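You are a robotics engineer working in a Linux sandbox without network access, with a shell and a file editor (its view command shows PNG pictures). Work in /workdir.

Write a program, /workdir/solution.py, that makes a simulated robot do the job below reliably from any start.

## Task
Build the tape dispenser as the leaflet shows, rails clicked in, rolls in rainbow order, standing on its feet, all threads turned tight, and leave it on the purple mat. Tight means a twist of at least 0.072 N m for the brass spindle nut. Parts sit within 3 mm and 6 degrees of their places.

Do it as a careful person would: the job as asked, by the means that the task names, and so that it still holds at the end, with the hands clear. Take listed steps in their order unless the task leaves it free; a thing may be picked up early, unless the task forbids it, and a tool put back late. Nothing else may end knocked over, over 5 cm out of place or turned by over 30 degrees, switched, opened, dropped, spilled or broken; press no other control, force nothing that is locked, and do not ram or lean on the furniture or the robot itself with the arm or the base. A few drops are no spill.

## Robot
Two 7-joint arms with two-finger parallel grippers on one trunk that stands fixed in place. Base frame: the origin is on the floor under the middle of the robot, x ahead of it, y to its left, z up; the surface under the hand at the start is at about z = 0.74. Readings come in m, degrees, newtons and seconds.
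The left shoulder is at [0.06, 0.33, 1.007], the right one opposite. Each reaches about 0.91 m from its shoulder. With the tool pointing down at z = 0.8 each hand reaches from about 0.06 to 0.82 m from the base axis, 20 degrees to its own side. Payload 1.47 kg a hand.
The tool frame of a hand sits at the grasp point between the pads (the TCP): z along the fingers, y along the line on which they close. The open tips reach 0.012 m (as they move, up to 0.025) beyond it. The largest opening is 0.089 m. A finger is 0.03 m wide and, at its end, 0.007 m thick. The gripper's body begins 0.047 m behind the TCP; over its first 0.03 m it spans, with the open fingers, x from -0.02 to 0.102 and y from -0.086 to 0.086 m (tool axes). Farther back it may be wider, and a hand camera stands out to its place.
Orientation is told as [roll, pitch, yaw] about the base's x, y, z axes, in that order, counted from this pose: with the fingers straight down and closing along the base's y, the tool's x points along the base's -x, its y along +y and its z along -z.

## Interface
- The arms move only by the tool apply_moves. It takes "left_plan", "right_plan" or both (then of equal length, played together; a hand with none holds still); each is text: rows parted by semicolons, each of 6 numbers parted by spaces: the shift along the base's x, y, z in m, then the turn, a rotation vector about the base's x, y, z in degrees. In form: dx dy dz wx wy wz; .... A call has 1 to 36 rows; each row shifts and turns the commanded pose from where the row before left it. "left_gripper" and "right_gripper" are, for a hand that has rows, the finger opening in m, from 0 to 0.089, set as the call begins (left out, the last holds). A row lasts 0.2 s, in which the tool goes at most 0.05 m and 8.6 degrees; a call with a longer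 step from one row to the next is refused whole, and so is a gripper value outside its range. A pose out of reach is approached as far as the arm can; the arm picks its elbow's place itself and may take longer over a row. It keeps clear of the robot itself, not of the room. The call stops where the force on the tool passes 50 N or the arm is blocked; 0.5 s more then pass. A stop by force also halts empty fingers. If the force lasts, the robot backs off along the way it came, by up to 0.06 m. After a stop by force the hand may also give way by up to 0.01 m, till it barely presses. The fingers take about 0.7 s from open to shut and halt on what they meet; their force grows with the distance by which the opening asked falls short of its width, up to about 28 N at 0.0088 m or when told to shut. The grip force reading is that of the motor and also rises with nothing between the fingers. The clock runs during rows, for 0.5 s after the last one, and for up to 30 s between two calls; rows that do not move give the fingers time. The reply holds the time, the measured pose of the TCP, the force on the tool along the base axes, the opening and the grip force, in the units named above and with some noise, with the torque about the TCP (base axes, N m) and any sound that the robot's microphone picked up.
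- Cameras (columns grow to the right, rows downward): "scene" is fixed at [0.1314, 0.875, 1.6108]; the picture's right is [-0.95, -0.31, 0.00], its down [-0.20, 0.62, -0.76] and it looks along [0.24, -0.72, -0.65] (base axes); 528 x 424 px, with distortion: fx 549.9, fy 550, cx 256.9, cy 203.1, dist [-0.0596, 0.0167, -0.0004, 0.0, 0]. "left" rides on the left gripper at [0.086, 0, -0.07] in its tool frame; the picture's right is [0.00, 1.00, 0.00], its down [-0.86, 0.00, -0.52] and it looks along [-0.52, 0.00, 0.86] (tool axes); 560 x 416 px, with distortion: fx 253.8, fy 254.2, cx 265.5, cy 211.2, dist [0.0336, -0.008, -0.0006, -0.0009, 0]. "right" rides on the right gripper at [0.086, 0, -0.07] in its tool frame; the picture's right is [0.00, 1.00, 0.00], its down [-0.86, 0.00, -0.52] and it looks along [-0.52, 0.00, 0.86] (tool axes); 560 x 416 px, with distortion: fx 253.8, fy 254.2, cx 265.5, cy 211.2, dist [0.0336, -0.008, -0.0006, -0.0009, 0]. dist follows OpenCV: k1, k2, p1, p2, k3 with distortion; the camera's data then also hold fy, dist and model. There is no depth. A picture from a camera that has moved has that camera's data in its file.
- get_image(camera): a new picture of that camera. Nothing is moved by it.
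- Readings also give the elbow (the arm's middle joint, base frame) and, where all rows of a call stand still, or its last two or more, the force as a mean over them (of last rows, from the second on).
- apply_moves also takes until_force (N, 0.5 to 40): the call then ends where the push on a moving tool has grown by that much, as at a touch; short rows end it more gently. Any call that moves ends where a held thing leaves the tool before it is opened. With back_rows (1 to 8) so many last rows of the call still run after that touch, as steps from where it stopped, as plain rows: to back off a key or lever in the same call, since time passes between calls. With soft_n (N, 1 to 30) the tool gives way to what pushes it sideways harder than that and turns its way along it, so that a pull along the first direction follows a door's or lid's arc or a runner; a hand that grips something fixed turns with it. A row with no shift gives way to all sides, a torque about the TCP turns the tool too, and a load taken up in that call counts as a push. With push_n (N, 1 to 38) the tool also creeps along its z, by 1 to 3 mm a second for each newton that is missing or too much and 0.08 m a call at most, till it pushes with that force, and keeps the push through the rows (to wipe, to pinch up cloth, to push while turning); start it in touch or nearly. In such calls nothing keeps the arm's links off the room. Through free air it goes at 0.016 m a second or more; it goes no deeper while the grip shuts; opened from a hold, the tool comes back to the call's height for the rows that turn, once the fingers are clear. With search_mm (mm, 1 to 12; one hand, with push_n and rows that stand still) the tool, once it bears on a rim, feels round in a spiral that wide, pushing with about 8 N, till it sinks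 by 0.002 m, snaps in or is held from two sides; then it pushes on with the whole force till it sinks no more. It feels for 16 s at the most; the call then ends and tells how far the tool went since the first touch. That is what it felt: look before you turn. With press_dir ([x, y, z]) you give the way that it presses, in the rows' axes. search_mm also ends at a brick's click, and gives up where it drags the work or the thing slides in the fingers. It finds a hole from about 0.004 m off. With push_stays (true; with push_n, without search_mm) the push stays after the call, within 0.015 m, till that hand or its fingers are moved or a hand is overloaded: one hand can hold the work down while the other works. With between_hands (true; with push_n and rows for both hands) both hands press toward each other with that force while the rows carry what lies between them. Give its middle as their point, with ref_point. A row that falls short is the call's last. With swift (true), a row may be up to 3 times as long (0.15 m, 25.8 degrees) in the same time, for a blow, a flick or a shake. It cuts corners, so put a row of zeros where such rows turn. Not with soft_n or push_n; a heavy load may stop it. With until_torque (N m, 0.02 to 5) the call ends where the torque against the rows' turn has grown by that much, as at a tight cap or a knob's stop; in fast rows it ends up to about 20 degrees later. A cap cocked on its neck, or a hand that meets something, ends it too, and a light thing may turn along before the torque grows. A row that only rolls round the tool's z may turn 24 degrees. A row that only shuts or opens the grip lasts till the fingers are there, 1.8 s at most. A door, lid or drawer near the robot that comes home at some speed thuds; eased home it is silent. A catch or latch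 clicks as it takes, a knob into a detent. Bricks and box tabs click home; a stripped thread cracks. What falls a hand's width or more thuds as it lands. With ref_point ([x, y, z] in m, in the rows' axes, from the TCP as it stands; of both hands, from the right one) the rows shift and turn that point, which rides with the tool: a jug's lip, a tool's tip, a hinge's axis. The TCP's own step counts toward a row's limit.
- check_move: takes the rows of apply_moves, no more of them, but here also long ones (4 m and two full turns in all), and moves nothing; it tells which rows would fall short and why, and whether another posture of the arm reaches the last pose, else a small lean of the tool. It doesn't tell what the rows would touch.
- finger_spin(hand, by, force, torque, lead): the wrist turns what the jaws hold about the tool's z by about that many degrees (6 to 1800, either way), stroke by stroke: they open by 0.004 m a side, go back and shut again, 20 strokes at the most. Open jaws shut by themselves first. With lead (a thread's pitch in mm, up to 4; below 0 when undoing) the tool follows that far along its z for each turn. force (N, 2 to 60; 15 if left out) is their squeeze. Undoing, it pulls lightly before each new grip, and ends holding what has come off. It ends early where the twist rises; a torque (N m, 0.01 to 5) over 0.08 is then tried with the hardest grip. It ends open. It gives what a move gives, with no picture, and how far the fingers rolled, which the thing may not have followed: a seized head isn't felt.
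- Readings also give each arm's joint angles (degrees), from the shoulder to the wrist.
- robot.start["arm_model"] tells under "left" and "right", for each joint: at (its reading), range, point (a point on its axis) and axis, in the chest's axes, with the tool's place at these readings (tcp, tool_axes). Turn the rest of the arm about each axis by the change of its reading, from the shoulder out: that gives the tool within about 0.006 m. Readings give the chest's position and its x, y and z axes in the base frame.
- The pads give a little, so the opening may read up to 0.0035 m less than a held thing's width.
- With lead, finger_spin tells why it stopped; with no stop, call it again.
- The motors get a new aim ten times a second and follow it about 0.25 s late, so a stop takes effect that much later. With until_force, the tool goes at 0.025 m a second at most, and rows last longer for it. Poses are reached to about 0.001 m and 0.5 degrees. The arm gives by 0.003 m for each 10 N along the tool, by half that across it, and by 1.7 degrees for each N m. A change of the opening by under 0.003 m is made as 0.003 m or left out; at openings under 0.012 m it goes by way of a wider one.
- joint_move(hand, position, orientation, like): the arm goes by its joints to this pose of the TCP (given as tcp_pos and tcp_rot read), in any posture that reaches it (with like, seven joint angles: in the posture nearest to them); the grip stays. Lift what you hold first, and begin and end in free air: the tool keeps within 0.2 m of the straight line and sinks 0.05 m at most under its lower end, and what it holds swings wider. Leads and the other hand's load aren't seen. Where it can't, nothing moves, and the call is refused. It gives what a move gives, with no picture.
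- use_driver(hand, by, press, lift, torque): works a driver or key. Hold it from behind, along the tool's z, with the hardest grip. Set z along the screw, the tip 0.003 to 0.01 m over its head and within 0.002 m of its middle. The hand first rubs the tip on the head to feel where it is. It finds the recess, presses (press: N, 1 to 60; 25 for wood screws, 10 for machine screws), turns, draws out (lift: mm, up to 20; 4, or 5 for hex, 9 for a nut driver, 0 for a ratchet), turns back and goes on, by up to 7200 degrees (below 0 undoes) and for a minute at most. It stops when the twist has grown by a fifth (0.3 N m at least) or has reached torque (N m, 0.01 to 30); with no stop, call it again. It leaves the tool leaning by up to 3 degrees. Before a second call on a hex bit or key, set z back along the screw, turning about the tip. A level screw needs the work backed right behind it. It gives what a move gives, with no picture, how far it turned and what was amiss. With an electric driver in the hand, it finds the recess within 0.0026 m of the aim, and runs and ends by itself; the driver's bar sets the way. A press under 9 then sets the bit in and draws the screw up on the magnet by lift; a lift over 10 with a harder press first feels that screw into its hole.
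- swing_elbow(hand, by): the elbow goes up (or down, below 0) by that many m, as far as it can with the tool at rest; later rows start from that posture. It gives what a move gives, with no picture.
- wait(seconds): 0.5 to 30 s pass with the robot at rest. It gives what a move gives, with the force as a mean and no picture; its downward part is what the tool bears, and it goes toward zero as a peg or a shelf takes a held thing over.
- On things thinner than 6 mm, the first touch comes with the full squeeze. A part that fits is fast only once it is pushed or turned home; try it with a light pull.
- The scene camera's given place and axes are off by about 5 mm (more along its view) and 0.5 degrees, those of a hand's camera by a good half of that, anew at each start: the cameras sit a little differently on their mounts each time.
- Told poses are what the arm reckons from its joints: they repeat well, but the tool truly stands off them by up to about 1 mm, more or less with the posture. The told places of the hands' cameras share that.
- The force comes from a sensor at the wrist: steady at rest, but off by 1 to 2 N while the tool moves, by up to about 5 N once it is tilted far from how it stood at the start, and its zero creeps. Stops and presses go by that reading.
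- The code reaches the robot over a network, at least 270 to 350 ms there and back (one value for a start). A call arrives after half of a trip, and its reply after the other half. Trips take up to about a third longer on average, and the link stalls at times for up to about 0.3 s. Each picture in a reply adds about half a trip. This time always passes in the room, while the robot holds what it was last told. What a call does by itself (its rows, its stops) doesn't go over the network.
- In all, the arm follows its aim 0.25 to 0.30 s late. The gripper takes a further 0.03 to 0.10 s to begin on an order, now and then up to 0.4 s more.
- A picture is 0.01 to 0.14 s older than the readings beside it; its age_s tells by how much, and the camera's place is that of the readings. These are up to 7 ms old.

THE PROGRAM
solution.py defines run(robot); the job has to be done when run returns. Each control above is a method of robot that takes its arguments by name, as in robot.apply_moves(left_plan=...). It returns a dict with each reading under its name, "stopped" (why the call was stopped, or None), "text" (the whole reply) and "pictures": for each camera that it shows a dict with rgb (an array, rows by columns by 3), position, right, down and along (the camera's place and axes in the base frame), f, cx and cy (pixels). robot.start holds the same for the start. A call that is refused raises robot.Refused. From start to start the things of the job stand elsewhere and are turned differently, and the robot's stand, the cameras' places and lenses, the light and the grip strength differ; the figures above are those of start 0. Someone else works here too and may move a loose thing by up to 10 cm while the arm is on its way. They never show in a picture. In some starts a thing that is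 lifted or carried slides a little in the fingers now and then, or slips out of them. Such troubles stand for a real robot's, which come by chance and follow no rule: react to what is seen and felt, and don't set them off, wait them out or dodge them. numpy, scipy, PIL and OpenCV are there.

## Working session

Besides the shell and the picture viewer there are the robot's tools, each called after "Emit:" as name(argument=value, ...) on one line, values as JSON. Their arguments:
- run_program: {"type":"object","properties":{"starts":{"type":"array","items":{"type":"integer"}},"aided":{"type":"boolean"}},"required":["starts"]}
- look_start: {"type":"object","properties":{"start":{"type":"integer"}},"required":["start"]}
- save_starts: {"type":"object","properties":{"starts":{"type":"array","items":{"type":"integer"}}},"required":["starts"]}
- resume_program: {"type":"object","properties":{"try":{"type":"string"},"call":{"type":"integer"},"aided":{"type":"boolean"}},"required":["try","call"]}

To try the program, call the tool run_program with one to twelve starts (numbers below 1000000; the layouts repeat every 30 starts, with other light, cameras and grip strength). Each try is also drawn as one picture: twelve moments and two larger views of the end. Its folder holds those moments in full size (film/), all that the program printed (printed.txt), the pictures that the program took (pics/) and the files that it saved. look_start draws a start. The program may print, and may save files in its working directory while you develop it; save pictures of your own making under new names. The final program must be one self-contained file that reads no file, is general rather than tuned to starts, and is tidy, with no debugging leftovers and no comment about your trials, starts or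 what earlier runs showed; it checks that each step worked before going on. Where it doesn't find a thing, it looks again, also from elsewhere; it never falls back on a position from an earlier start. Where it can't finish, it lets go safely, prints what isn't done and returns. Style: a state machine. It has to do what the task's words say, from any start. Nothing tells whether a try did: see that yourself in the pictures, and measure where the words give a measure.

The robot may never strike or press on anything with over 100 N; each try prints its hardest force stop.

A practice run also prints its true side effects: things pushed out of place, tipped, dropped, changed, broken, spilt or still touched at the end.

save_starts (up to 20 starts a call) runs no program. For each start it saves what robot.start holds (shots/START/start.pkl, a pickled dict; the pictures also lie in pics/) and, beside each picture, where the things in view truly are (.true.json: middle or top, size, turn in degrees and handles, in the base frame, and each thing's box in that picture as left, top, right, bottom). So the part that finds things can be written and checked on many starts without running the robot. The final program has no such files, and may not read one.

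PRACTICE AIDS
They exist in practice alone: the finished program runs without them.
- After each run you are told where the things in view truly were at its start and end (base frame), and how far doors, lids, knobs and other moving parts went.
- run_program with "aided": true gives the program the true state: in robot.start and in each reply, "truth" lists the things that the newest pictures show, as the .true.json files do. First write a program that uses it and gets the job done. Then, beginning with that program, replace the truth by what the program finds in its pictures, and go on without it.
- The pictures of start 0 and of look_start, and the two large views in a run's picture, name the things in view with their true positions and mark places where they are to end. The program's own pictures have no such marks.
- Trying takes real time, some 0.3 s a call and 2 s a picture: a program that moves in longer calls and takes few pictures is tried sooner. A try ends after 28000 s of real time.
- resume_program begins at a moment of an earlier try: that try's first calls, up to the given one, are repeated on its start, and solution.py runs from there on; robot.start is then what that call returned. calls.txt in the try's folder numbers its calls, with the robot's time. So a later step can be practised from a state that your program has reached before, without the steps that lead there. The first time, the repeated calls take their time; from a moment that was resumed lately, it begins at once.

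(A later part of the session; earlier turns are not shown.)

```bash
cd /workdir && sed -n 900,1310p solution.py
```

```text
    pose = Pose(point - (tip_reach(width) - beyond) * R[:, 2], R)
    return pose.raised(max(0.0, ground + 0.002 - lowest(fingers(width)[0], pose)))


def spindle_merit(views, pose):
    """How well a spindle shows on a plate, which is all that tells the bare frame from the end plate."""
    return fit(views, SPINDLE, pose, spread(0.001), reaches=(2,)).merit(6)


class Part:
    """A thing of the kit. Its pose is None while it is held or lost; seat is where it belongs on the frame.

    A stray is a part that has been lost, and may have come to lie in any way.
    """

    width = 0.0                # how thick it is between the fingers
    play = 0.014               # how much wider than that the jaws open
    pivot = vec(0, 0, 0.008)   # where the fingers hold it
    sides = range(0, 360, 15)  # the turns about its axis with which the hand can hold it
    skews = (0, -15, 15, -30, 30, -45, 45, 90)   # the angles between its axis and the fingers, the best first
    most_skew = 18             # the largest of them with which it can be fitted
    laid_tilt = 0              # how its axis is tilted when it is put down
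    spins = range(0, 360, 10)  # the turns about its axis with which it fits its seat
    entry = SPINDLE_TOP        # the height on the frame at which it begins to mate
    hover = 0.018              # how high it is carried over the bare mat
    standoff = 0.015           # how far it is held aside to leave the view of its seat free
    slack = vec(0.0006, 0.0003, 0.0006, 0.3, 0.4, 0.5)   # how far it sits otherwise in the fingers than planned

    def __init__(self, name, shape, seat=None):
        self.name, self.shape, self.seat = name, shape, seat
        self.colour, self.points = shape[0].colour, cloud(shape)
        self.anchors = [shape[0].vertices.mean(0)]
        self.rests, self.tumbles = resting(shape), []
        self.pose = self.last_seen = None
        self.held = self.stray = False

    @property
    def lost(self):
        return self.pose is None and not self.held

    def lose(self, near=None):
        self.pose, self.last_seen = None, near or self.pose or self.last_seen
        self.held, self.stray = False, bool(self.tumbles)

    def marks(self, pose):
        """The coloured pieces by which it is known at such a pose, and where a patch of them has its middle."""
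        return self.shape, self.anchors

    def rate(self, views, guess, freedom):
        """Fit it about a guess. Gives how well its outline and its colour show there, up to 1, and the pose."""
        match = fit(views, self.shape, guess, freedom, pivot=self.anchors[0])
        return np.sqrt(match.merit(15) * self.fill(views, match.pose)), match.pose

    def fill(self, views, pose):
        """How well its colours fill what is in sight of it at a pose, from 0 to 1."""
        marks = self.marks(pose)[0]
        fills = [likeness(view, marks, pose)[0] / max(view.share(pose(self.points)), 0.4) for view in views]
        return np.clip(np.mean(fills), 0, 1)

    def is_unmistakable(self, views, pose):
        return True

    def axes(self):
        return self.pose.R

    def holds(self, skew):
        """The points that the fingers may take at this skew, and how far their tips go beyond them."""
        return [(self.pivot, 0.0055), (self.pivot, 0.002)]

    def grasps(self, skew):
        """The tool's poses that hold it at this skew, with the fingers pointing down or not far from it."""
        ground = min(MAT_TOP, lowest(self.shape, self.pose))
        turns = [self.axes() @ tool_axes(side, skew) for side in self.sides]
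        return [pinch(self.pose(point), R, self.width, beyond, ground)
                for R in turns if R[2, 2] < -0.57 and abs(R[2, 1]) < (0.1 if skew else 0.4)
                for point, beyond in self.holds(skew)]


class Round(Part):
    """A part that is the same all round its axis."""

    def __init__(self, name, shape, seat=None):
        super().__init__(name, shape, seat)
        self.width = round(2 * self.points[:, 0].max(), 3)

    def axes(self):
        """Its axes, turned about its own one so that y is level."""
        return turn(EZ * bearing(self.pose.axis + 1e-6 * EX)) @ turn(EY * self.pose.tilt)


class Roll(Round):
    def __init__(self, colour, seat=None):
        super().__init__(f"{colour} roll", ROLLS[colour], seat)
        if seat:
            self.tumbles = [resting(self.shape, EY * 30, 45), resting(self.shape, EY * 90, 20)]


class Nut(Round):
    """A cap nut. Its two ends are alike but for the hole."""

    skews = (0, -15, 15, -30, 30, 90, -60, -45, -135, -90, 180)

    def __init__(self):
        super().__init__("nut", NUT, Pose((0, 0, SPINDLE_SHOULDER + PLATE_THICK)))
        self.tumbles = [resting(self.shape, EY * 90, 20, 180)]

    def rate(self, views, guess, freedom):
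        merit, pose = super().rate(views, guess, freedom)
        flipped = pose @ Pose(EZ * NUT_HEIGHT, turn(EX * 180))
        votes = sum(self.hole_vote(view, pose) - self.hole_vote(view, flipped) for view in views)
        return merit, pose if votes + 0.1 * pose.axis @ (self.pose or pose).axis > 0 else flipped

    @staticmethod
    def hole_vote(view, pose):
        """Above 0 where the underside at this pose shows a hole, below 0 where it is plain, 0 where it is unseen."""
        middle, face = (pose(ring(radius, 0)) for radius in (0.0015, 0.0065))
        facing = -pose.axis @ unit(view.camera.p - pose.p)
        if facing < 0.25 or view.share(face) < 0.8 or view.at(view.glare, view.project(face)).mean() > 0.3:
            return 0.0
        darkest, usual = (view.at(view.value, view.project(points)) for points in (middle, face))
        return facing if darkest.min() < 0.75 * np.median(usual) else -facing


class Rail(Round):
    play, pivot, skews, most_skew, laid_tilt = 0.018, vec(0, 0, 0.111), (0, -45, 90, -90), 55, 90
    entry, standoff, slack = PLATE_THICK, 0.0, vec(0.0007, 0.0003, 0.002, 0.3, 1, 0)

    def __init__(self, name, hole):
        super().__init__(name, RAIL, Pose(hole + EZ * RAIL_SEAT))
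        self.colour, self.tumbles = "grey", [resting(self.shape, EY * 90, 6)]

    def marks(self, pose):
        return (LYING_RAIL, self.anchors) if pose.tilt > 45 else (STANDING_RAIL, [EZ * 0.119])

    def rate(self, views, guess, freedom):
        """Seen from the side, a standing rail has only its outline to go by, and a lying one only its colours."""
        if guess.tilt < 45:
            match = fit(views, self.shape, guess, freedom, pivot=self.anchors[0])
            return max(match.merit(60), np.sqrt(match.merit(15) * self.fill(views, match.pose))), match.pose
        pose = climb(views, LYING_RAIL, guess, freedom, self.anchors[0])
        ends = [sum(view.share(pose(TENON + EZ * z), "dark") for view in views) for z in (0, RAIL_LENGTH - 0.008)]
        return self.fill(views, pose) * (ends[0] > ends[1] + 0.08), pose

    def holds(self, skew):
        if skew == 0:
            return [(self.pivot, 0.026)]
        return [(EZ * z, 0.004) for z in ((0.095, 0.08) if abs(skew) < self.most_skew else (0.063, 0.10, 0.025))]


class Plate(Part):
    width, play, sides, spins, standoff = HEAD_EDGE - FOOT_EDGE, 0.016, (0, 180), (0,), 0.045
    pivot = vec(0, (HEAD_EDGE + FOOT_EDGE) / 2, 0.0075)

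    def __init__(self):
        super().__init__("end plate", PLATE, Pose((0, 0, SPINDLE_SHOULDER)))
        self.rests = resting(self.shape, step=20)
        tilts = [EX * angle for angle in (20, -20, 55, -55, 90, -90)] + [EY * 12, EY * -12, vec(-61.4, 65.8, 0)]
        self.tumbles = [resting(self.shape, tilt, 20) for tilt in tilts]

    def is_unmistakable(self, views, pose):
        return spindle_merit(views, pose) < 0.45


class Block(Part):
    def __init__(self):
        super().__init__("rail block", BLOCK)
        self.rests = resting(self.shape, step=20, span=180)


class Frame(Part):
    """The frame with all that has been fitted to it."""

    width, play, pivot, skews, hover = 0.023, 0.022, vec(0, 0, 0.095), (0,), 0.008

    def __init__(self):
        super().__init__("frame", FRAME)
        self.rests = resting(self.shape, step=20)
        self.firm, self.loose, self.fitted = FRAME, [], []

    def rate(self, views, guess, freedom):
        """Lying rails mirror too much to go by. From the side, the arm's own errors show as height and tilt."""
        shape = [solid for solid in self.firm if solid.colour or guess.tilt < 45]
        around = placed([solid for solid in self.shape if solid not in shape], guess)
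        if views[-1].tool.tilt < 150:
            freedom = freedom + spread(0.0, tilt=0.5, height=0.002)
        match = fit(views, shape, guess, freedom, around=around)
        shift = (match.pose.p - guess.p) * (1, 1, 0)
        return match.merit(40), guess.turned(EZ * (match.pose.yaw - guess.yaw)).shifted(shift)

    def is_unmistakable(self, views, pose):
        """Bare, it is like the end plate. On its feet, it is like itself on its back."""
        if pose.tilt > 45:
            return self.rate(views, pose, FIXED)[0] > 0.76
        return bool(self.loose) or spindle_merit(views, pose) > 0.65

    def attach(self, part):
        """Take a fitted part into the frame's shape. It may cover what the frame was lifted by."""
        solids = placed(part.shape, part.seat)
        self.fitted.append(part)
        self.shape = self.shape + solids
        self.points = np.vstack([self.points, part.seat(part.points)])
        if isinstance(part, Roll):
            self.loose = self.loose + solids
        else:
            self.firm = self.firm + solids
        if isinstance(part, Roll) and part.seat.p[2] > 0.065:
            self.width, self.pivot = 0.010, vec(0, 0, 0.126)
        elif isinstance(part, Plate):
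            self.width, self.pivot = 0.006, vec(0, 0, 0.139)
            self.anchors.append(part.seat(part.anchors[0]))
        elif isinstance(part, Nut):
            self.width, self.pivot = part.width, part.seat(part.pivot)
            self.rests += resting(self.shape, EX * 90, 15)

    def ledges(self):
        """The heights on it at which a falling part may come to rest."""
        stack = PLATE_THICK + ROLL_HEIGHT * sum(isinstance(part, Roll) for part in self.fitted)
        covered = any(isinstance(part, Plate) for part in self.fitted)
        return [SPINDLE_SHOULDER + PLATE_THICK] if covered else [stack, SPINDLE_SHOULDER]

    @staticmethod
    def rails_grasp(pose):
        """The grasp of both rails from the side that ends on top, with the camera below."""
        return pinch(pose((0, RAIL_HOLES[0][1], 0.086)), tool_axes(pose.yaw + 90, -67), RAILS_WIDTH, 0.0045)

    @staticmethod
    def tipping(pose):
        """The poses by which it is turned onto its feet on the spot, just above the mat."""
        poses = [pose.turned(pose.R[:, 0] * angle, pose((0, 0, 0.07))) for angle in np.linspace(0, 90, 19)]
        return [step.raised(MAT_TOP + 0.004 - step(FOOTPRINT)[:, 2].min()) for step in poses]


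# ---------------------------------------------------------------------------- the table

LEAST_MERIT = 0.68
ELBOW_ROOM = 0.125


class Table:
    """What is known of the mat and of the things on it."""

    def __init__(self):
        self.frame, self.block, self.plate, self.nut, self.spare = Frame(), Block(), Plate(), Nut(), Roll("black")
        self.rails = [Rail(name, hole) for name, hole in zip(("first rail", "second rail"), RAIL_HOLES)]
        self.rolls = [Roll(colour, Pose((0, 0, PLATE_THICK + i * ROLL_HEIGHT))) for i, colour in enumerate(RAINBOW)]
        self.to_fit = self.rails + self.rolls + [self.plate, self.nut]
        self.racked = dict(zip(self.rails, SOCKETS))
        self.mat = np.zeros((0, 2), np.float32)

    @property
    def parts(self):
        return [self.frame, self.block] + self.to_fit + [self.spare]

    @property
    def needed(self):
        """What has to be known for the next step."""
        return [self.frame] + [self.block if part in self.racked else part for part in self.to_fit[:1]]

    def attach(self, part):
        self.to_fit.remove(part)
        self.frame.attach(part)
        print(f"The {part.name} is on.")

    def at_seat(self, part):
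        """Whether a part lies at its seat, or so near above it as the nut does on the end of its thread."""
        if not (part.seat and part.pose and self.frame.pose):
            return False
        off = (self.frame.pose @ part.seat).inverse() @ part.pose
        near = norm(off.p[:2]) < 0.005 and abs(off.p[2]) < (0.012 if part is self.nut else 0.005)
        return near and off.tilt < 12 and (isinstance(part, Round) or abs(off.yaw) < 8)

    def obstacles(self, *but):
        """Points on all known things but these, and on a wall that stands for what is behind the mat."""
        clouds = [part.pose(part.points) for part in self.parts if part.pose and part not in but]
        y, z = np.mgrid[-0.7:0.5:0.015, MAT_TOP:1.02:0.015].reshape(2, -1)
        far = max([self.mat[:, 0].max() + 0.02 if len(self.mat) else 1.0]
                  + [part.pose(part.points)[:, 0].max() + 0.05 for part in self.parts if part.pose])
        return np.vstack(clouds + [np.c_[far + 0.35 * (z - MAT_TOP), y, z]])

    def note_mat(self, view):
        pixels = cv2.findNonZero(view.mat_area())
        if pixels is not None:
            corners = view.on_level(cv2.convexHull(pixels))[:, :2].astype(np.float32)
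            self.mat = cv2.convexHull(np.vstack([self.mat, corners]))[:, 0]

    def inside_mat(self, point):
        """How far a point lies within the mat's edge."""
        return cv2.pointPolygonTest(self.mat, (float(point[0]), float(point[1])), True) if len(self.mat) else -1.0

    def beside_mat(self, view, point):
        """Whether a point lies on the table just beyond the mat's far edge or sides, and not on the leaflet."""
        near = self.inside_mat(point) < 0.005 and self.inside_mat(point - 0.06 * EX) > -0.07
        return near and view.share(point + ring(0.03, 0), "grey") < 0.3

    def free_places(self, wish, arms, *but):
        """Places on the mat, the best first: near a wish, in easy reach of the arms and with room around."""
        grid = np.mgrid[0.2:0.7:0.01, -0.45:0.35:0.01].reshape(2, -1).T
        grid = np.array([(x, y, MAT_TOP) for x, y in grid if self.inside_mat((x, y)) > 0.06]).reshape(-1, 3)
        room = cKDTree(self.obstacles(*but)[:, :2]).query(grid[:, :2])[0]
        room = np.minimum(room, [self.inside_mat(point) + 0.03 for point in grid])
        strain = sum(np.maximum(np.abs(arm.distance(grid) - 0.47) - 0.11, 0) for arm in arms)
        order = np.argsort(norm(grid - wish) + 10 * strain + 20 * np.maximum(ELBOW_ROOM - room, 0))
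        return grid[order[room[order] > 0.06]]

    def place(self, part, pose):
        """Note where a part is, and with it what stands in it or on it."""
        if part is self.block:
            before = part.pose or part.last_seen
            pose = pose.turned(EZ * 180) if before and abs(wrap(pose.yaw - before.yaw)) > 90 else pose
            for rail, socket in self.racked.items():
                rail.pose = pose @ Pose(socket)
        elif part is self.frame:
            for rider in filter(self.at_seat, self.to_fit):
                rider.pose = pose @ part.pose.inverse() @ rider.pose
        part.pose = pose

    def clear_view(self, view, part, level):
        """The view without the other things, as far as they rise above a level."""
        others = [other for other in self.parts if other.pose and other is not part
                  and not (part is self.block and other in self.racked)]
        return view.without(sum((placed(other.shape, other.pose) for other in others), []), level)

    def rate(self, views, part, guess, freedom):
        """How well a part shows about a guess, and its pose there.

        Less will do for one that has not moved. A slanting one needs something to lean on.
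        """
        top = guess(part.points)[:, 2].max()
        merit, pose = part.rate([self.clear_view(view, part, top + 0.004) for view in views], guess, freedom)
        unmoved = guess is part.pose and norm(pose.p - guess.p) < 0.004
        afloat = abs(wrap(pose.tilt, 90)) > 8 and clearance(part.shape, pose, self.obstacles(part)) > 0.01
        if afloat or merit < LEAST_MERIT - 0.1 * unmoved:
            return 0.0, pose
        return merit - 0.07 * (freedom is ADRIFT), pose

    def candidates(self, view, part, height, allowed=None):
        """Poses in which a part may lie so high above the mat: within the mat, or else at the allowed places."""
        clear = self.clear_view(view, part, MAT_TOP + height + 0.02)
        patches = []
        for patch in blobs(clear.mask(part.colour) * clear.free * (1 if allowed else view.mat_area())):
            place = view.on_level(patch[0], MAT_TOP + height)[0]
            if angle_between(view.camera.p - place, EZ) < 50 and (not allowed or allowed(place)):
                patches.append(patch)
        ways = [[rest.raised(height) for rest in rests] for rests in [part.rests] + part.tumbles * part.stray]
        return sum((search(clear, *part.marks(rests[0]), rests, patches) for rests in ways), [])

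    def guesses(self, view, part):
        """Poses in which a part may be, each with the freedom for its fit."""
        poses = self.candidates(view, part, 0.0)
        if not part.stray:
            return [(pose, ON_MAT) for pose in poses]
        poses += self.candidates(view, part, -MAT_THICK, functools.partial(self.beside_mat, view))
        frame, perches = self.frame.pose, []
        if part.seat and frame:
            for height in self.frame.ledges():
                poses += self.candidates(view, part, height, lambda place: norm((place - frame.p)[:2]) < 0.06)
            perches += [frame @ part.seat.raised(z) for z in np.arange(0, part.entry - part.seat.p[2], 0.007)]
        if part in self.rails and self.block.pose:
            perches += [self.block.pose @ Pose(socket) for socket in SOCKETS]
        return list(itertools.product(poses, (ON_MAT, ADRIFT))) + [(pose, PERCHED) for pose in perches]

    def look_alikes(self, part):
        return [other for other in self.parts if other.pose and other is not part and other.colour == part.colour]

    def is_it(self, views, part, pose):
        """Whether what looks like a part is no other one."""
        gaps = [norm(other.pose(other.anchors[0]) - pose(part.anchors[0])) for other in self.look_alikes(part)]
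        return min(gaps, default=1.0) > max(0.01, 0.8 * part.width) and part.is_unmistakable(views, pose)

    def spot(self, views, part):
        """Look for a part all over the last view. Gives the merits and poses of what may be it."""
        rated = [self.rate(views, part, *guess) for guess in self.guesses(views[-1], part)]
        return [(merit, pose) for merit, pose in rated if merit and self.is_it(views, part, pose)]

    def settle(self, part, rated):
        """Take the best of these merits and poses for a part's place. Tells whether any would do."""
        merit, pose = max(rated, key=lambda entry: entry[0], default=(0.0, None))
        if merit:
            self.place(part, pose)
        return merit > 0

    def follow(self, views, part):
        """Measure a part, or find it where it has gone. It counts as lost if neither works."""
        part = self.block if part in self.racked else part
        views = views if part.stray else views[-1:]
        rated = [self.rate(views, part, part.pose, ADRIFT if part.stray else ON_MAT)]
        if part.stray or not rated[0][0]:
            rated += self.spot(views, part)
        if not self.settle(part, rated):
            part.lose()
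            raise Setback(f"the {part.name} is not where it was")

    def refresh(self, view, *but):
        """Notice where the bare mat shows in place of a thing, and look for all that are lost."""
        for part in self.parts:
            if part not in self.racked and part not in but:
                if part.pose and view.share(part.pose(part.points), "mat") > 0.85:
                    part.lose()
                if part.lost:
                    self.settle(part, self.spot([view], part))


# ------------------------------------------------------------------------ the two hands

TRAVEL_GAP = 0.015
EMPTY_HEIGHT = MAT_TOP + 0.155
APPROACH = 0.035
SLID = vec(0.003, 0.0003, 0.003, 0.3, 6, 1)
SLIDES = ((0, 0), (-10, 0), (10, 0), (0, 0.008), (0, 0.016))
```

```bash
cd /workdir && sed -n 1310,1640p solution.py
```

```text
def overhead(grasp):
    """The pose, at the height of an empty hand's travel, from which the hand comes down to a grasp."""
    pose = grasp.backed(APPROACH)
    return pose.raised(max(0.0, EMPTY_HEIGHT + 0.002 - lowest(gripper(0.02), pose)))


class Hands:
    """Moving about, looking, taking and putting down."""

    def __init__(self, robot, table):
        self.link, self.table = Link(robot), table
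        self.left, self.right = self.arms = [Arm(self.link, hand) for hand in ("left", "right")]

    def other(self, arm):
        return self.left if arm is self.right else self.right

    def obstacles(self, arm):
        other, points = self.other(arm), self.table.obstacles()
        return np.vstack([points, other.pose(cloud(other.solids(), 0.01))]) if other.bracing else points

    def route(self, arm, goal, opening=None):
        """Go to the goal: with an empty hand high up, with a load no higher than it takes."""
        solids, obstacles = arm.solids(opening or 0.0), self.obstacles(arm)
        step, floor = (0.025, MAT_TOP + arm.load.hover) if arm.load else (0.035, EMPTY_HEIGHT)
        line, heights = arm.line(goal, step), []
        for pose in line:
            lift = floor - lowest(solids, pose)
            if not arm.load or pose in (line[0], line[-1]):
                lift = max(lift, 0.0)
            while clearance(solids, pose.raised(lift), obstacles) < TRAVEL_GAP:
                lift += 0.005
            heights.append(pose.p[2] + lift)
        apart = np.abs(np.arange(len(line))[:, None] - np.arange(len(line)))
        heights = (np.array(heights) - step * np.maximum(apart - 1, 0)).max(1)
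        path = [pose.raised(height - pose.p[2]) for pose, height in zip(line, heights)]
        stopped = arm.go(*path, goal, step=1.42 * step, opening=opening, still=2)
        if not stopped and 0.0025 < norm(arm.pose.p - goal.p) < 0.02:
            arm.target = arm.pose
            stopped = arm.go(goal)
        if stopped or norm(arm.pose.p - goal.p) > 0.004:
            arm.target = arm.pose
            raise Setback(f"the {arm.hand} hand did not get through")

    def parked(self, arm):
        return norm(arm.pose.p - arm.rest.p) < 0.02

    def park(self, arm):
        if not self.parked(arm):
            self.route(arm, arm.rest)
            if arm.twisted and not arm.load:
                with contextlib.suppress(Setback):
                    arm.jump(arm.rest)

    def travel(self, arm, goal, opening=None):
        """Go to the goal once the other hand has made way."""
        if not self.other(arm).bracing:
            self.park(self.other(arm))
        self.route(arm, goal, opening)

    def withdraw(self, arm):
        """Let go of what is not the load, and back out of the work."""
        under_plate = arm.bracing and arm.pose.tilt < 140
        arm.target, arm.bracing = arm.pose, False
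        if not arm.load:
            if under_plate:
                arm.set_jaws(FULL_OPEN)
                arm.go(arm.target.shifted(-0.03 * unit(arm.target.axis * (1, 1, 0))), step=0.01, still=0)
            elif arm.reading("grip_force") > 5 and arm.width > 0.002:
                arm.set_jaws(min(arm.width + 0.012, FULL_OPEN))
            if lowest(arm.solids(), arm.pose) < EMPTY_HEIGHT - 0.01:
                ways = [arm.target.backed(distance) for distance in (0.06, APPROACH)]
                arm.go(max(ways, key=lambda pose: clearance(arm.solids(), pose, self.table.obstacles())), step=0.015)
                if not arm.reaches(overhead(arm.target)):
                    arm.go(Pose(arm.target.p, tool_axes(side_of(arm.target.R))).raised(0.03))

    def unblocked(self, arm, view):
        """The view without the hand's load and without the other hand."""
        other, hidden = self.other(arm), placed(arm.load.shape, arm.held) if arm.load else []
        return view.without(hidden + (placed(other.solids(), other.pose) if other.bracing else []))

    def look(self, arm):
        return self.unblocked(arm, arm.look())

    def easiest(self, arm, poses, side, solids, least_gap=0.001):
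        """The pose that is in reach, keeps clear of things and has the camera up and near that side, or None."""
        obstacles, rated = self.obstacles(arm), []
        for pose in poses:
            gap = min(clearance(solids, near, obstacles) for near in (pose, pose.backed(APPROACH)))
            if gap > least_gap and lowest(BODY, pose) > MAT_TOP + 0.005:
                awkward = abs(arm.side(pose) - side) + 300 * abs(pose.R[2, 1]) - 100 * pose.R[2, 0]
                rated.append((awkward - 10000 * min(gap, 0.01), pose))
        rated.sort(key=lambda entry: entry[0])
        return next((pose for _, pose in rated if arm.reaches(pose, overhead(pose))), None)

    def best_grasp(self, part, sides):
        """The best arm and grasp, or None. sides tells the arms, the best first, and their cameras' best sides."""
        for skew, (arm, side) in itertools.product(part.skews, sides):
            grasp = self.easiest(arm, part.grasps(skew), side, gripper(part.width + part.play))
            if grasp:
                return arm, grasp
        return None

    def choose_grasp(self, part, sides):
        choice = self.best_grasp(part, sides)
        if not choice:
            part.lose()
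            raise Setback(f"there is no way to take hold of the {part.name}")
        return choice

    def reach_for(self, arm, part, grasp):
        """Bring the open hand before a part, looking from high and from low until the grasp holds good."""
        views, low = [], False
        for _ in range(8):
            if low:
                arm.go(overhead(grasp), grasp.backed(APPROACH), step=0.045, still=2)
            else:
                self.travel(arm, overhead(grasp), part.width + part.play)
            views.append(self.look(arm))
            self.table.follow(views[-3:], part)
            self.table.refresh(views[-1], part)
            planned, grasp = grasp, self.choose_grasp(part, [(arm, arm.side(grasp))])[1]
            kept = norm(grasp.p - planned.p) < 0.008 and norm(rotvec_of(grasp.R @ planned.R.T)) < 20
            if kept and arm.target.p[2] - grasp.p[2] < 0.1:
                return grasp
            low = kept
        raise Setback(f"the {part.name} does not keep still")

    def close_on(self, arm, grasp, width, name):
        """Feel the last of the way to a grasp, and shut the fingers on something of that width."""
        arm.go(grasp.backed(APPROACH), still=0)
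        if arm.feel(grasp, 8, step=0.005) and norm(arm.pose.p - grasp.p) > 0.004:
            raise Setback(f"the fingers met something at the {name}")
        arm.set_jaws(0.0)
        if abs(arm.width - width) > 0.003:
            raise Setback(f"the {name} is not between the fingers")

    def take(self, arm, part, grasp):
        grasp = self.reach_for(arm, part, grasp)
        self.table.racked.pop(part, None)
        part.lose()
        self.close_on(arm, grasp, part.width, part.name)
        grip = Pose(arm.pose.p, grasp.R).inverse() @ part.last_seen
        arm.seize(part, grip.shifted(-EY * grip(part.pivot)[1]))
        arm.go(arm.target.raised(0.01), step=0.005, still=0)

    def gauge(self, arm, view):
        """Measure how the load sits in the fingers: as it was taken, unless it has clearly slid."""
        part, guess, closing = arm.load, view.tool @ arm.grip, view.tool.R[:, 1]
        options = dict(axes=np.c_[np.cross(closing, guess.axis), closing, guess.axis], pivot=part.pivot)
        best = fit([view], part.shape, guess, part.slack, **options)
        starts = [guess.turned(closing * angle, guess(part.pivot)).raised(-drop) for angle, drop in SLIDES]
        slid = max((fit([view], part.shape, start, SLID, reaches=(14, 8, 5, 3, 2, 1.5), **options) for start in starts),
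                   key=lambda match: match.merit(20))
        if slid.merit(20) > best.merit(20) + 0.08:
            best = slid
        if best.merit(20) < 0.55:
            raise Setback(f"the {part.name} cannot be made out in the fingers")
        arm.grip = view.tool.inverse() @ best.pose

    def put_down(self, arm, goal=None):
        """Carry the load over the goal, if one is given, feel for the mat and let go."""
        if goal:
            self.travel(arm, goal.raised(MAT_TOP + arm.load.hover - lowest(arm.solids(), goal)))
        arm.feel(arm.target.raised(MAT_TOP - 0.005 - lowest(arm.solids(), arm.target)), 4)
        arm.release(arm.load.play)
        self.withdraw(arm)

    def push_over(self, arm, part):
        """Lay a flat part down that stands on an edge. Tells whether there was room for that."""
        top = vec(*part.pose(part.anchors[0])[:2], part.pose(part.points)[:, 2].max() - 0.012)
        solids, obstacles = gripper(0.0), self.table.obstacles(part)
        for way in sorted((part.pose.axis, -part.pose.axis), key=lambda way: -self.table.inside_mat(top + 0.05 * way)):
            starts = [pinch(top - 0.035 * way, tool_axes(bearing(way) + side), 0.0, 0.0) for side in (0, 90, 180, 270)]
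            starts = [start for start in starts if clearance(solids, start.shifted(0.05 * way), obstacles) > 0.01]
            start = self.easiest(arm, starts, 0, solids, 0.005)
            if start:
                self.travel(arm, overhead(start), 0.0)
                part.lose()
                arm.go(start.backed(APPROACH), still=0)
                if not arm.feel(start, 6, step=0.005):
                    arm.feel(start.shifted(0.05 * way), 6, step=0.004)
                self.withdraw(arm)
                return True
        return False

    def tune_camera(self, arm):
        """Refine where the camera sits on the hand from two opposite views of the frame."""
        frame, views = self.table.frame, []
        for side in (-90, 90):
            self.travel(arm, arm.facing(frame.pose((0, 0, 0.185)), side), FULL_OPEN)
            views.append(self.look(arm))
            self.table.follow(views, frame)
        views = [view.without(placed(frame.loose, frame.pose)) for view in views]
        match, pose = calibrate(views, frame.firm, frame.pose)
        if match.merit(200) < 0.7:
            raise Setback(f"the {arm.hand} camera's pictures of the frame do not agree")
        arm.mount, arm.tuned = match.pose, True
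        self.table.place(frame, Pose((*pose.p[:2], MAT_TOP), pose.R))


# -------------------------------------------------------------------- the state machine

# From where to look, as an offset and the camera's side: over the mat, and around where a thing was lost.
OVER_MAT = ((0, 0.2, 0), (0, -0.2, 0), (0, 0, 0), (0.1, 0.2, 60), (0.1, -0.2, -60),
            (-0.1, 0.25, -60), (-0.1, -0.25, 60), (0, 0.38, 0), (0, -0.38, 0))
AROUND = ((0.07, 0, 0), (0, 0, 0), (0, 0.1, 70), (0, -0.1, -70), (0.14, 0, 0), (-0.1, 0, 0))
# Where else to feel for a seat, in mm: across the fingers, which is less sure, and along their closing line.
NEAR_MISSES = ((0, 0), (-1.5, 0), (1.5, 0), (0, 1.5), (0, -1.5), (-3, 0), (3, 0))
NUT_TORQUE = 0.125
STROKE = 270
MOST_VISITS = 20
# A fit to a picture that shows too little may fail in its arithmetic. That is a setback like any other.
TROUBLES = (Setback, ValueError, cv2.error)


class State(enum.Enum):
    WAKE = enum.auto()         # find how the cameras sit, and bring the elbows up
    SURVEY = enum.auto()       # look for what is needed and not known
    MOVE_FRAME = enum.auto()   # stand the frame where both hands can work on it
    LAY_FLAT = enum.auto()     # push over an end plate that has fallen on its edge
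    FETCH = enum.auto()        # take the next part
    SET_DOWN = enum.auto()     # put down a part that cannot be fitted as it is held
    FIT = enum.auto()          # put the part on the frame
    CONFIRM = enum.auto()      # see that it lies on its seat
    BRACE = enum.auto()        # hold the frame with the left hand
    TIGHTEN = enum.auto()      # screw the nut tight with the right hand
    STAND = enum.auto()        # turn the dispenser onto its feet
    INSPECT = enum.auto()      # see that it stands on the mat
    RECOVER = enum.auto()      # back out after a setback
    GIVE_UP = enum.auto()      # let go safely and tell what is not done
    END = enum.auto()


class Builder:
    """Each state is a method of the same name. It gives the next state, or None for whatever is next to do."""

    def __init__(self, robot):
        self.table = Table()
        self.hands = Hands(robot, self.table)
        self.link, self.frame = self.hands.link, self.table.frame
        self.left, self.right = self.hands.arms
        self.approved, self.chance = None, np.random.default_rng(0)

    def run(self, state=State.WAKE):
        visits = collections.Counter()
        while state is not State.END:
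            try:
                state = getattr(self, state.name.lower())() or self.next_state()
            except TROUBLES as setback:
                print(f"Setback: {setback}.")
                state = State.RECOVER
            visits[state, len(self.table.to_fit)] += 1
            if visits[state, len(self.table.to_fit)] > MOST_VISITS:
                state = State.GIVE_UP

    @property
    def carrier(self):
        return next((arm for arm in self.hands.arms if arm.load), None)

    def next_state(self):
        """The first thing that is still to do."""
        table, part = self.table, next(iter(self.table.to_fit), None)
        if any(thing.lost for thing in table.needed):
            return State.SURVEY
        if self.carrier:
            return State.MOVE_FRAME if self.frame.held else State.FIT if self.seating(self.carrier) else State.SET_DOWN
        if self.frame.pose.tilt > 45:
            return State.INSPECT
        if part in table.rolls + [table.plate] and table.at_seat(part):
            return State.CONFIRM
        if part is table.plate and abs(part.pose.tilt - 90) < 8:
            return State.LAY_FLAT
        if self.left.bracing:
            return State.STAND if not part else State.TIGHTEN if table.at_seat(part) else State.FETCH
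        if not self.well_placed():
            return State.MOVE_FRAME
        return State.BRACE if not part or (part is table.nut and self.nut_is_ready()) else State.FETCH

    # Looking around

    def wake(self):
        for arm in self.hands.arms:
            view = arm.view(self.link.robot.start["pictures"][arm.hand])
            arm.mount = calibrate([view])[0].pose
            self.table.note_mat(view)
        for arm in self.hands.arms:
            arm.jump(arm.rest.raised(0.03))
            arm.go(arm.rest)

    def lookouts(self):
        """Poses from which to search: around where a needed thing was lost, then all over the mat."""
        area = self.table.mat if len(self.table.mat) else [arm.rest.p[:2] + (0.15, 0) for arm in self.hands.arms]
        low, high = np.min(area, 0), np.max(area, 0)
        lost = [part for part in self.table.needed if part.lost and part.last_seen]
        rounds = [(part.last_seen(part.anchors[0])[:2], AROUND) for part in lost]
        for centre, offsets in rounds + [((low + high) / 2, OVER_MAT)]:
            for dx, dy, side in offsets:
                camera = vec(*np.clip(centre + (dx, dy) + self.chance.uniform(-0.02, 0.02, 2), low, high), 1.02)
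                yield Pose(camera - 0.06 * turn(EZ * side) @ EX, tool_axes(side, 17))

    def survey(self):
        table = self.table
        wanted = [part for part in table.parts if part in table.needed or not part.last_seen]
        for lookout in self.lookouts():
            arms = [arm for arm in self.hands.arms if not arm.bracing and arm.reaches(lookout)]
            if arms:
                arm = min(arms, key=lambda arm: arm.distance(lookout.p) + 0.1 * self.hands.parked(arm) - bool(arm.load))
                with contextlib.suppress(Setback):
                    self.hands.travel(arm, lookout, None if arm.load else FULL_OPEN)
                view = self.hands.look(arm)
                table.note_mat(view)
                table.refresh(view)
                if not any(part.lost for part in wanted):
                    return
        for part in table.needed:
            if part.lost:
                for other in set(table.look_alikes(part)) - set(table.racked):
                    other.lose()
                raise Setback(f"the {part.name} is nowhere to be seen")

    # Where the frame stands

    def workable(self, pose, margin):
        """Whether both hands can build on a frame that stands so, and the left one can tip it."""
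        table, grasp, path = self.table, self.frame.rails_grasp(pose), self.frame.tipping(pose)
        obstacles = table.obstacles(self.frame, *table.to_fit)
        tools = [grasp.backed(0.08), grasp.backed(0.04), grasp] + [step @ pose.inverse() @ grasp for step in path[6::6]]
        return (0.28 < self.right.distance(pose.p) < 0.65 - margin and self.left.distance(pose.p) < 0.64 - margin
                and min(table.inside_mat(point) for point in path[-1](FOOTPRINT)) > 0.015 + margin
                and min(clearance(ENVELOPE, step, obstacles) for step in path[::6]) > 0.012 + margin
```

```bash
cd /workdir && sed -n 1640,1930p solution.py
```

```text
                and min(clearance(ENVELOPE, step, obstacles) for step in path[::6]) > 0.012 + margin
                and min(clearance(gripper(FULL_OPEN), tool, obstacles) for tool in tools) > 0.01 + margin
                and self.left.reaches(*tools))

    def well_placed(self):
        """Whether the frame stands at a workable place, or has only been nudged from one."""
        pose, before = self.frame.pose, self.approved
        if before and norm(pose.p - before.p) < 0.008 and abs(wrap(pose.yaw - before.yaw)) < 5:
            return True
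        self.approved = pose if self.workable(pose, 0.0) else None
        return self.approved is not None

    def work_place(self):
        """A workable place for the frame near where it is."""
        here = self.frame.pose or self.frame.last_seen
        for point in self.table.free_places(here.p, self.hands.arms, self.frame)[:300]:
            for off in (20, 5, 35):
                place = Pose(point, turn(EZ * (self.left.kinematics.heading(Pose(point)) + off)))
                if self.workable(place, 0.012):
                    return place
        raise Setback("there is no free place for the frame")

    def move_frame(self):
        frame, place = self.frame, self.work_place()
        if not frame.held:
            arms = sorted(self.hands.arms, key=lambda arm: arm.distance(frame.pose.p) - 0.1 * (arm is self.right))
            arm, grasp = self.hands.choose_grasp(frame, [(arm, wrap(frame.pose.yaw - place.yaw) / 2) for arm in arms])
            self.hands.take(arm, frame, grasp)
        self.hands.put_down(self.carrier, place @ self.carrier.grip.inverse())
        self.approved = place

    # Bringing a part to the frame

    def lay_flat(self):
        """Push over the end plate, which has come to stand on an edge, or first make room for that."""
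        if not any(self.hands.push_over(arm, self.table.plate) for arm in (self.right, self.left)):
            return State.MOVE_FRAME

    def fetch(self):
        part = self.table.to_fit[0]

        def effort(arm):
            stretch = max(arm.distance(part.pose.p), arm.distance(self.frame.pose.p))
            return stretch + 0.04 * self.hands.parked(arm) + (part is self.table.nut and arm is self.left)

        sides = [(arm, self.fitting_side(arm, part)) for arm in sorted(self.hands.arms, key=effort) if not arm.bracing]
        off = part.pose(part.points) - self.frame.pose.p
        crowded = norm(off[:, :2]).min() < ELBOW_ROOM - 0.01 and off[:, 2].min() < PLATE_THICK / 2
        if crowded and not self.left.bracing and not self.hands.best_grasp(part, sides):
            return State.MOVE_FRAME
        arm, grasp = self.hands.choose_grasp(part, sides)
        if arm.tuned:
            self.hands.take(arm, part, grasp)
        else:
            self.hands.tune_camera(arm)

    def fitting_side(self, arm, part):
        """The side of its heading on which the arm best has its camera to fit a part."""
        off = self.frame.pose.yaw - arm.kinematics.heading(self.frame.pose)
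        if part is self.table.nut:
            return STROKE / 2
        return wrap(off + bearing(part.seat.p)) if part in self.table.rails else wrap(off, 180)

    def seating(self, arm):
        """The load's pose at its seat, in the frame's own frame; None if it cannot be fitted as it is held."""
        part, pose = arm.load, self.frame.pose
        if abs(arm.skew) > part.most_skew or (part is self.table.nut and not self.left.bracing):
            return None
        point = vec(*part.seat.p[:2], max(part.seat.p[2], min(part.entry, 0.08)))
        tools = [pose @ Pose(point, turn(EZ * spin)) @ arm.grip.inverse() for spin in part.spins]
        tool = self.hands.easiest(arm, tools, self.fitting_side(arm, part), gripper(part.width + 0.008))
        return tool and Pose(part.seat.p, pose.R.T @ tool.R @ arm.grip.R)

    def set_down(self):
        """Put the load on a free place, as nearly as it goes in the way in which it is best taken."""
        arm = self.carrier
        part, solids = arm.load, arm.solids(arm.width + arm.load.play)
        places = self.table.free_places(arm.held.p, self.hands.arms)
        if part is self.table.nut and arm is self.right and self.frame.pose:
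            places = [point for point in self.table.free_places(arm.held.p, [arm]) if self.is_handy(point, 0.015)]
        lean = np.clip(arm.skew - np.copysign(part.laid_tilt, arm.skew), -20, 45)
        for point in places[:100:4]:
            tools = [arm.facing(point, side, lean) for side in (-90, 90)]
            tools = [tool.shifted(point - (tool @ arm.grip)(part.anchors[0])) for tool in tools]
            tools = [tool.raised(MAT_TOP - lowest(solids, tool)) for tool in tools]
            goal = self.hands.easiest(arm, tools, arm.side(arm.target), solids, 0.01)
            if goal:
                return self.hands.put_down(arm, goal)
        raise Setback(f"there is no free place for the {part.name}")

    # Fitting the parts

    def fit(self):
        """Hold the load over its seat, measure it and the frame, and put it on."""
        arm, frame = self.carrier, self.frame
        part, seat, planned = arm.load, self.seating(arm), frame.pose

        def over(height):
            return frame.pose @ seat.raised(height - seat.p[2]) @ arm.grip.inverse()

        hover = over(part.entry + 0.016)
        self.hands.travel(arm, hover.shifted(-part.standoff * turn(EZ * side_of(hover.R)) @ EX))
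        view = arm.look()
        self.hands.gauge(arm, view)
        self.table.follow([self.hands.unblocked(arm, view)], frame)
        if norm(over(part.entry + 0.016).p - hover.p) < 0.01 and abs(wrap(frame.pose.yaw - planned.yaw)) < 10:
            arm.go(over(part.entry + 0.016), over(part.entry + 0.008), step=0.02, still=0)
            ways = {Rail: self.fit_rail, Roll: self.fit_roll, Plate: self.fit_plate, Nut: self.fit_nut}
            ways[type(part)](arm, part, over)

    def insert(self, arm, over, start, goal, within, force, step):
        """Feel the load down from one height toward another until it gets below a third."""
        for miss in NEAR_MISSES:
            offset = turn(EZ * side_of(arm.target.R)) @ vec(*miss, 0) / 1000
            arm.aim(over(start).shifted(offset), arm.grip.p)
            arm.feel(over(goal).shifted(offset), force, step)
            if arm.held.p[2] - MAT_TOP < within:
                return
            arm.go(over(start).shifted(offset), step=0.005, still=0)
        raise Setback(f"the {arm.load.name} does not go on")

    def press(self, arm, travel):
        """Press down step by step until something snaps. The fingers may sink by so much at most."""
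        touch = arm.target
        for depth in np.arange(0.006, 0.037, 0.002):
            arm.go(touch.raised(-depth), step=0.002)
            sunk = touch.p[2] - arm.pose.p[2]
            if "snap" in self.link.sounds or sunk > travel or arm.reading("wrist_force")[2] > 38:
                break
        arm.go(touch.raised(-sunk), step=0.004, still=0)

    def fit_rail(self, arm, rail, over):
        """Push it home by its shaft or, where the fingers slide on that, by its upper shoulder."""
        self.link.sounds = ""
        self.insert(arm, over, rail.entry + 0.003, RAIL_SEAT - 0.001, 0.009, 8, 0.0015)
        self.press(arm, 0.004)
        arm.release(0.008)
        if "snap" not in self.link.sounds and abs(arm.skew) < 10:
            arm.go(Pose((*arm.target.p[:2], MAT_TOP + SPINDLE_SHOULDER + 0.003 + tip_reach(0.008)), arm.target.R))
            arm.set_jaws(0.0)
            self.press(arm, 0.007)
            arm.set_jaws(0.02)
        if "snap" not in self.link.sounds:
            raise Setback(f"the {rail.name} has not clicked in")
        self.table.attach(rail)

    def fit_roll(self, arm, roll, over):
        deepest = SPINDLE_TOP - 0.043 - (over(0).p[2] - MAT_TOP)
        self.insert(arm, over, SPINDLE_TOP - 0.015, max(roll.seat.p[2] + 0.001, deepest), 0.112, 5, 0.004)
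        arm.release(0.008)
        roll.pose = self.frame.pose @ roll.seat

    def fit_plate(self, arm, plate, over):
        self.insert(arm, over, SPINDLE_TOP - 0.006, SPINDLE_SHOULDER - 0.003, 0.124, 5, 0.0015)
        arm.release(plate.play)
        plate.pose = self.frame.pose @ plate.seat

    def confirm(self):
        """See from above that the part lies on its seat."""
        table, frame, part = self.table, self.frame, self.table.to_fit[0]
        arm = min(self.hands.arms, key=lambda arm: norm(arm.pose.p - frame.pose.p))
        self.hands.travel(arm, Pose(frame.pose((0, 0, 0.195)), tool_axes(side_of(arm.target.R))))
        views = [self.hands.look(arm)]
        if not (table.settle(part, [table.rate(views, part, frame.pose @ part.seat, PERCHED)]) and table.at_seat(part)):
            part.lose()
            raise Setback(f"the {part.name} is not on its seat")
        table.attach(part)
        table.follow(views, frame)

    # The nut

    def is_handy(self, point, margin=0.0):
        """Whether the right hand gets to a point on the mat while the left one braces the frame."""
        off = self.frame.pose.inverse()(point)
        return min(-0.05 - off[1], norm(off[:2]) - 0.12, 0.66 - self.right.distance(point)) > margin

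    def nut_is_ready(self):
        """Whether the nut is on the spindle, or stands upright in a handy place."""
        nut = self.table.nut
        return self.table.at_seat(nut) or (self.is_handy(nut.pose.p) and nut.pose.tilt < 15)

    def brace(self):
        """Hold the frame by both rails, so that it does not turn with the nut."""
        arm, frame = self.left, self.frame
        for distance in (0.08, APPROACH):
            planned = frame.rails_grasp(frame.pose)
            if distance > APPROACH:
                self.hands.travel(arm, planned.backed(distance), FULL_OPEN)
            else:
                arm.go(planned.backed(0.08), planned.backed(distance), step=0.02, still=2)
            self.table.follow([self.hands.look(arm)], frame)
            if norm(frame.rails_grasp(frame.pose).p - planned.p) > 0.008 or not self.well_placed():
                raise Setback("the frame is not where it was")
        self.hands.close_on(arm, frame.rails_grasp(frame.pose), RAILS_WIDTH, "pair of rails")
        arm.bracing = True

    def fit_nut(self, arm, nut, over):
        self.insert(arm, over, SPINDLE_TOP + 0.003, SPINDLE_TOP - 0.007, SPINDLE_TOP - 0.0015, 3, 0.001)
        arm.screw(arm.side(arm.target) + STROKE / 2, 8, 0.0015, arm.held.p)
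        if not arm.feel(arm.target.raised(0.006), 4, step=0.001):
            raise Setback("the nut has not caught the thread")
        arm.release(0.01)
        nut.pose = nut.last_seen

    def regrip(self, arm, nut):
        """Turn the open hand back, and take the nut anew."""
        def grasp():
            point = nut.seat.p + EZ * (0.003 + tip_reach(nut.width))
            return Pose(self.frame.pose(point), tool_axes(side_of(arm.target.R)))

        if norm(arm.target.p - grasp().p) > 0.015:
            self.hands.travel(arm, arm.facing(overhead(grasp()).p, STROKE / 2), nut.width + 0.01)
            self.table.follow([self.hands.look(arm)], self.frame)
        arm.go(grasp(), step=0.01, opening=nut.width + 0.01, still=3)
        arm.screw(arm.side(arm.target) - STROKE / 2, 23.5)
        arm.set_jaws(0.0)
        if abs(arm.width - nut.width) > 0.003:
            nut.lose()
            raise Setback("the nut is not between the fingers")

    def tighten(self):
        arm, nut = self.right, self.table.nut
        for _ in range(12):
            self.regrip(arm, nut)
            idle = arm.reading("torque")[2]
            if arm.screw(STROKE, 5, NUT_PITCH * STROKE / 360, until_torque=0.06) and self.twist(arm, idle):
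                self.table.attach(nut)
                return self.hands.withdraw(arm)
            if abs(self.left.width - RAILS_WIDTH) > 0.004:
                raise Setback("the rails have slipped out of the left hand")
        raise Setback("the nut does not get tight")

    def twist(self, arm, idle):
        """Turn on by degrees. Tells whether the nut bears the wanted torque in two readings at rest."""
        before = 0.0
        for _ in range(20):
            arm.play([arm.target.turned(-EZ)] * 4)
            torque = arm.reading("torque")[2] - idle
            if torque >= NUT_TORQUE and before >= NUT_TORQUE - 0.03:
                return True
            before = torque
        return False

    # Onto its feet

    def stand(self):
        arm, frame = self.left, self.frame
        self.hands.park(self.right)
        path = frame.tipping(frame.pose)
        arm.seize(frame, arm.pose.inverse() @ frame.pose)
        arm.go(*[step @ arm.grip.inverse() for step in path], step=0.02)
        self.hands.put_down(arm)

    def inspect(self):
        """The dispenser has been seen on its feet. See that these are on the mat, and clear the hands."""
        for arm in self.hands.arms:
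            self.hands.park(arm)
        if min(self.table.inside_mat(point) for point in self.frame.pose(FOOTPRINT)) > 0:
            print("Done: the dispenser stands on its feet on the mat.")
        else:
            print("Not done: the dispenser is built and on its feet, but not wholly on the mat.")
        return State.END

    # When something goes wrong

    def recover(self):
        self.hands.withdraw(self.right)
        if not (self.left.bracing and self.right.load and self.frame.pose):
            self.hands.withdraw(self.left)
        for arm in self.hands.arms:
            if arm.twisted and not (arm.load or arm.bracing):
                self.hands.park(arm)

    def give_up(self):
        """Let go of everything on the mat, clear the hands and tell what is missing."""
        with contextlib.suppress(*TROUBLES):
            if self.carrier:
                self.set_down()
        with contextlib.suppress(*TROUBLES):
            if self.carrier:
                self.hands.put_down(self.carrier)
        for step, arm in itertools.product((self.hands.withdraw, self.hands.park), (self.right, self.left)):
            with contextlib.suppress(*TROUBLES):
                step(arm)
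        missing = [f"fit the {part.name}" for part in self.table.to_fit] + ["see the dispenser stand on its feet"]
        print(f"Not done: {', '.join(missing)}.")
        return State.END


def run(robot):
    Builder(robot).run()
```

```bash
cd /workdir && grep -n -i -E "trace|pickle|open\(|imwrite|debug|trial|start [0-9]" solution.py; cp solution.py old/solution_clean_040.py; awk 'length>120' solution.py | wc -l
```

```text
520:    def trace(x):
526:    x, support, count = snap_to_edges(trace, project, freedom > 0, reaches)
530:def snap_to_edges(trace, project, active, reaches):
531:    """Move the unknowns x, each of prior spread 1, until the traced outlines lie on edges."""
536:        for view, points, pixels, normals, colours, tolerances in trace(x):
564:    def trace(x):
565:        traces = []
570:            traces.append((view, np.c_[view.tool(points), np.zeros(len(points))], *rest))
573:                traces.append((view, np.c_[points, np.ones(len(points))], *rest))
574:        return traces
581:    x, support, count = snap_to_edges(trace, project, freedom > 0, reaches)
0
```

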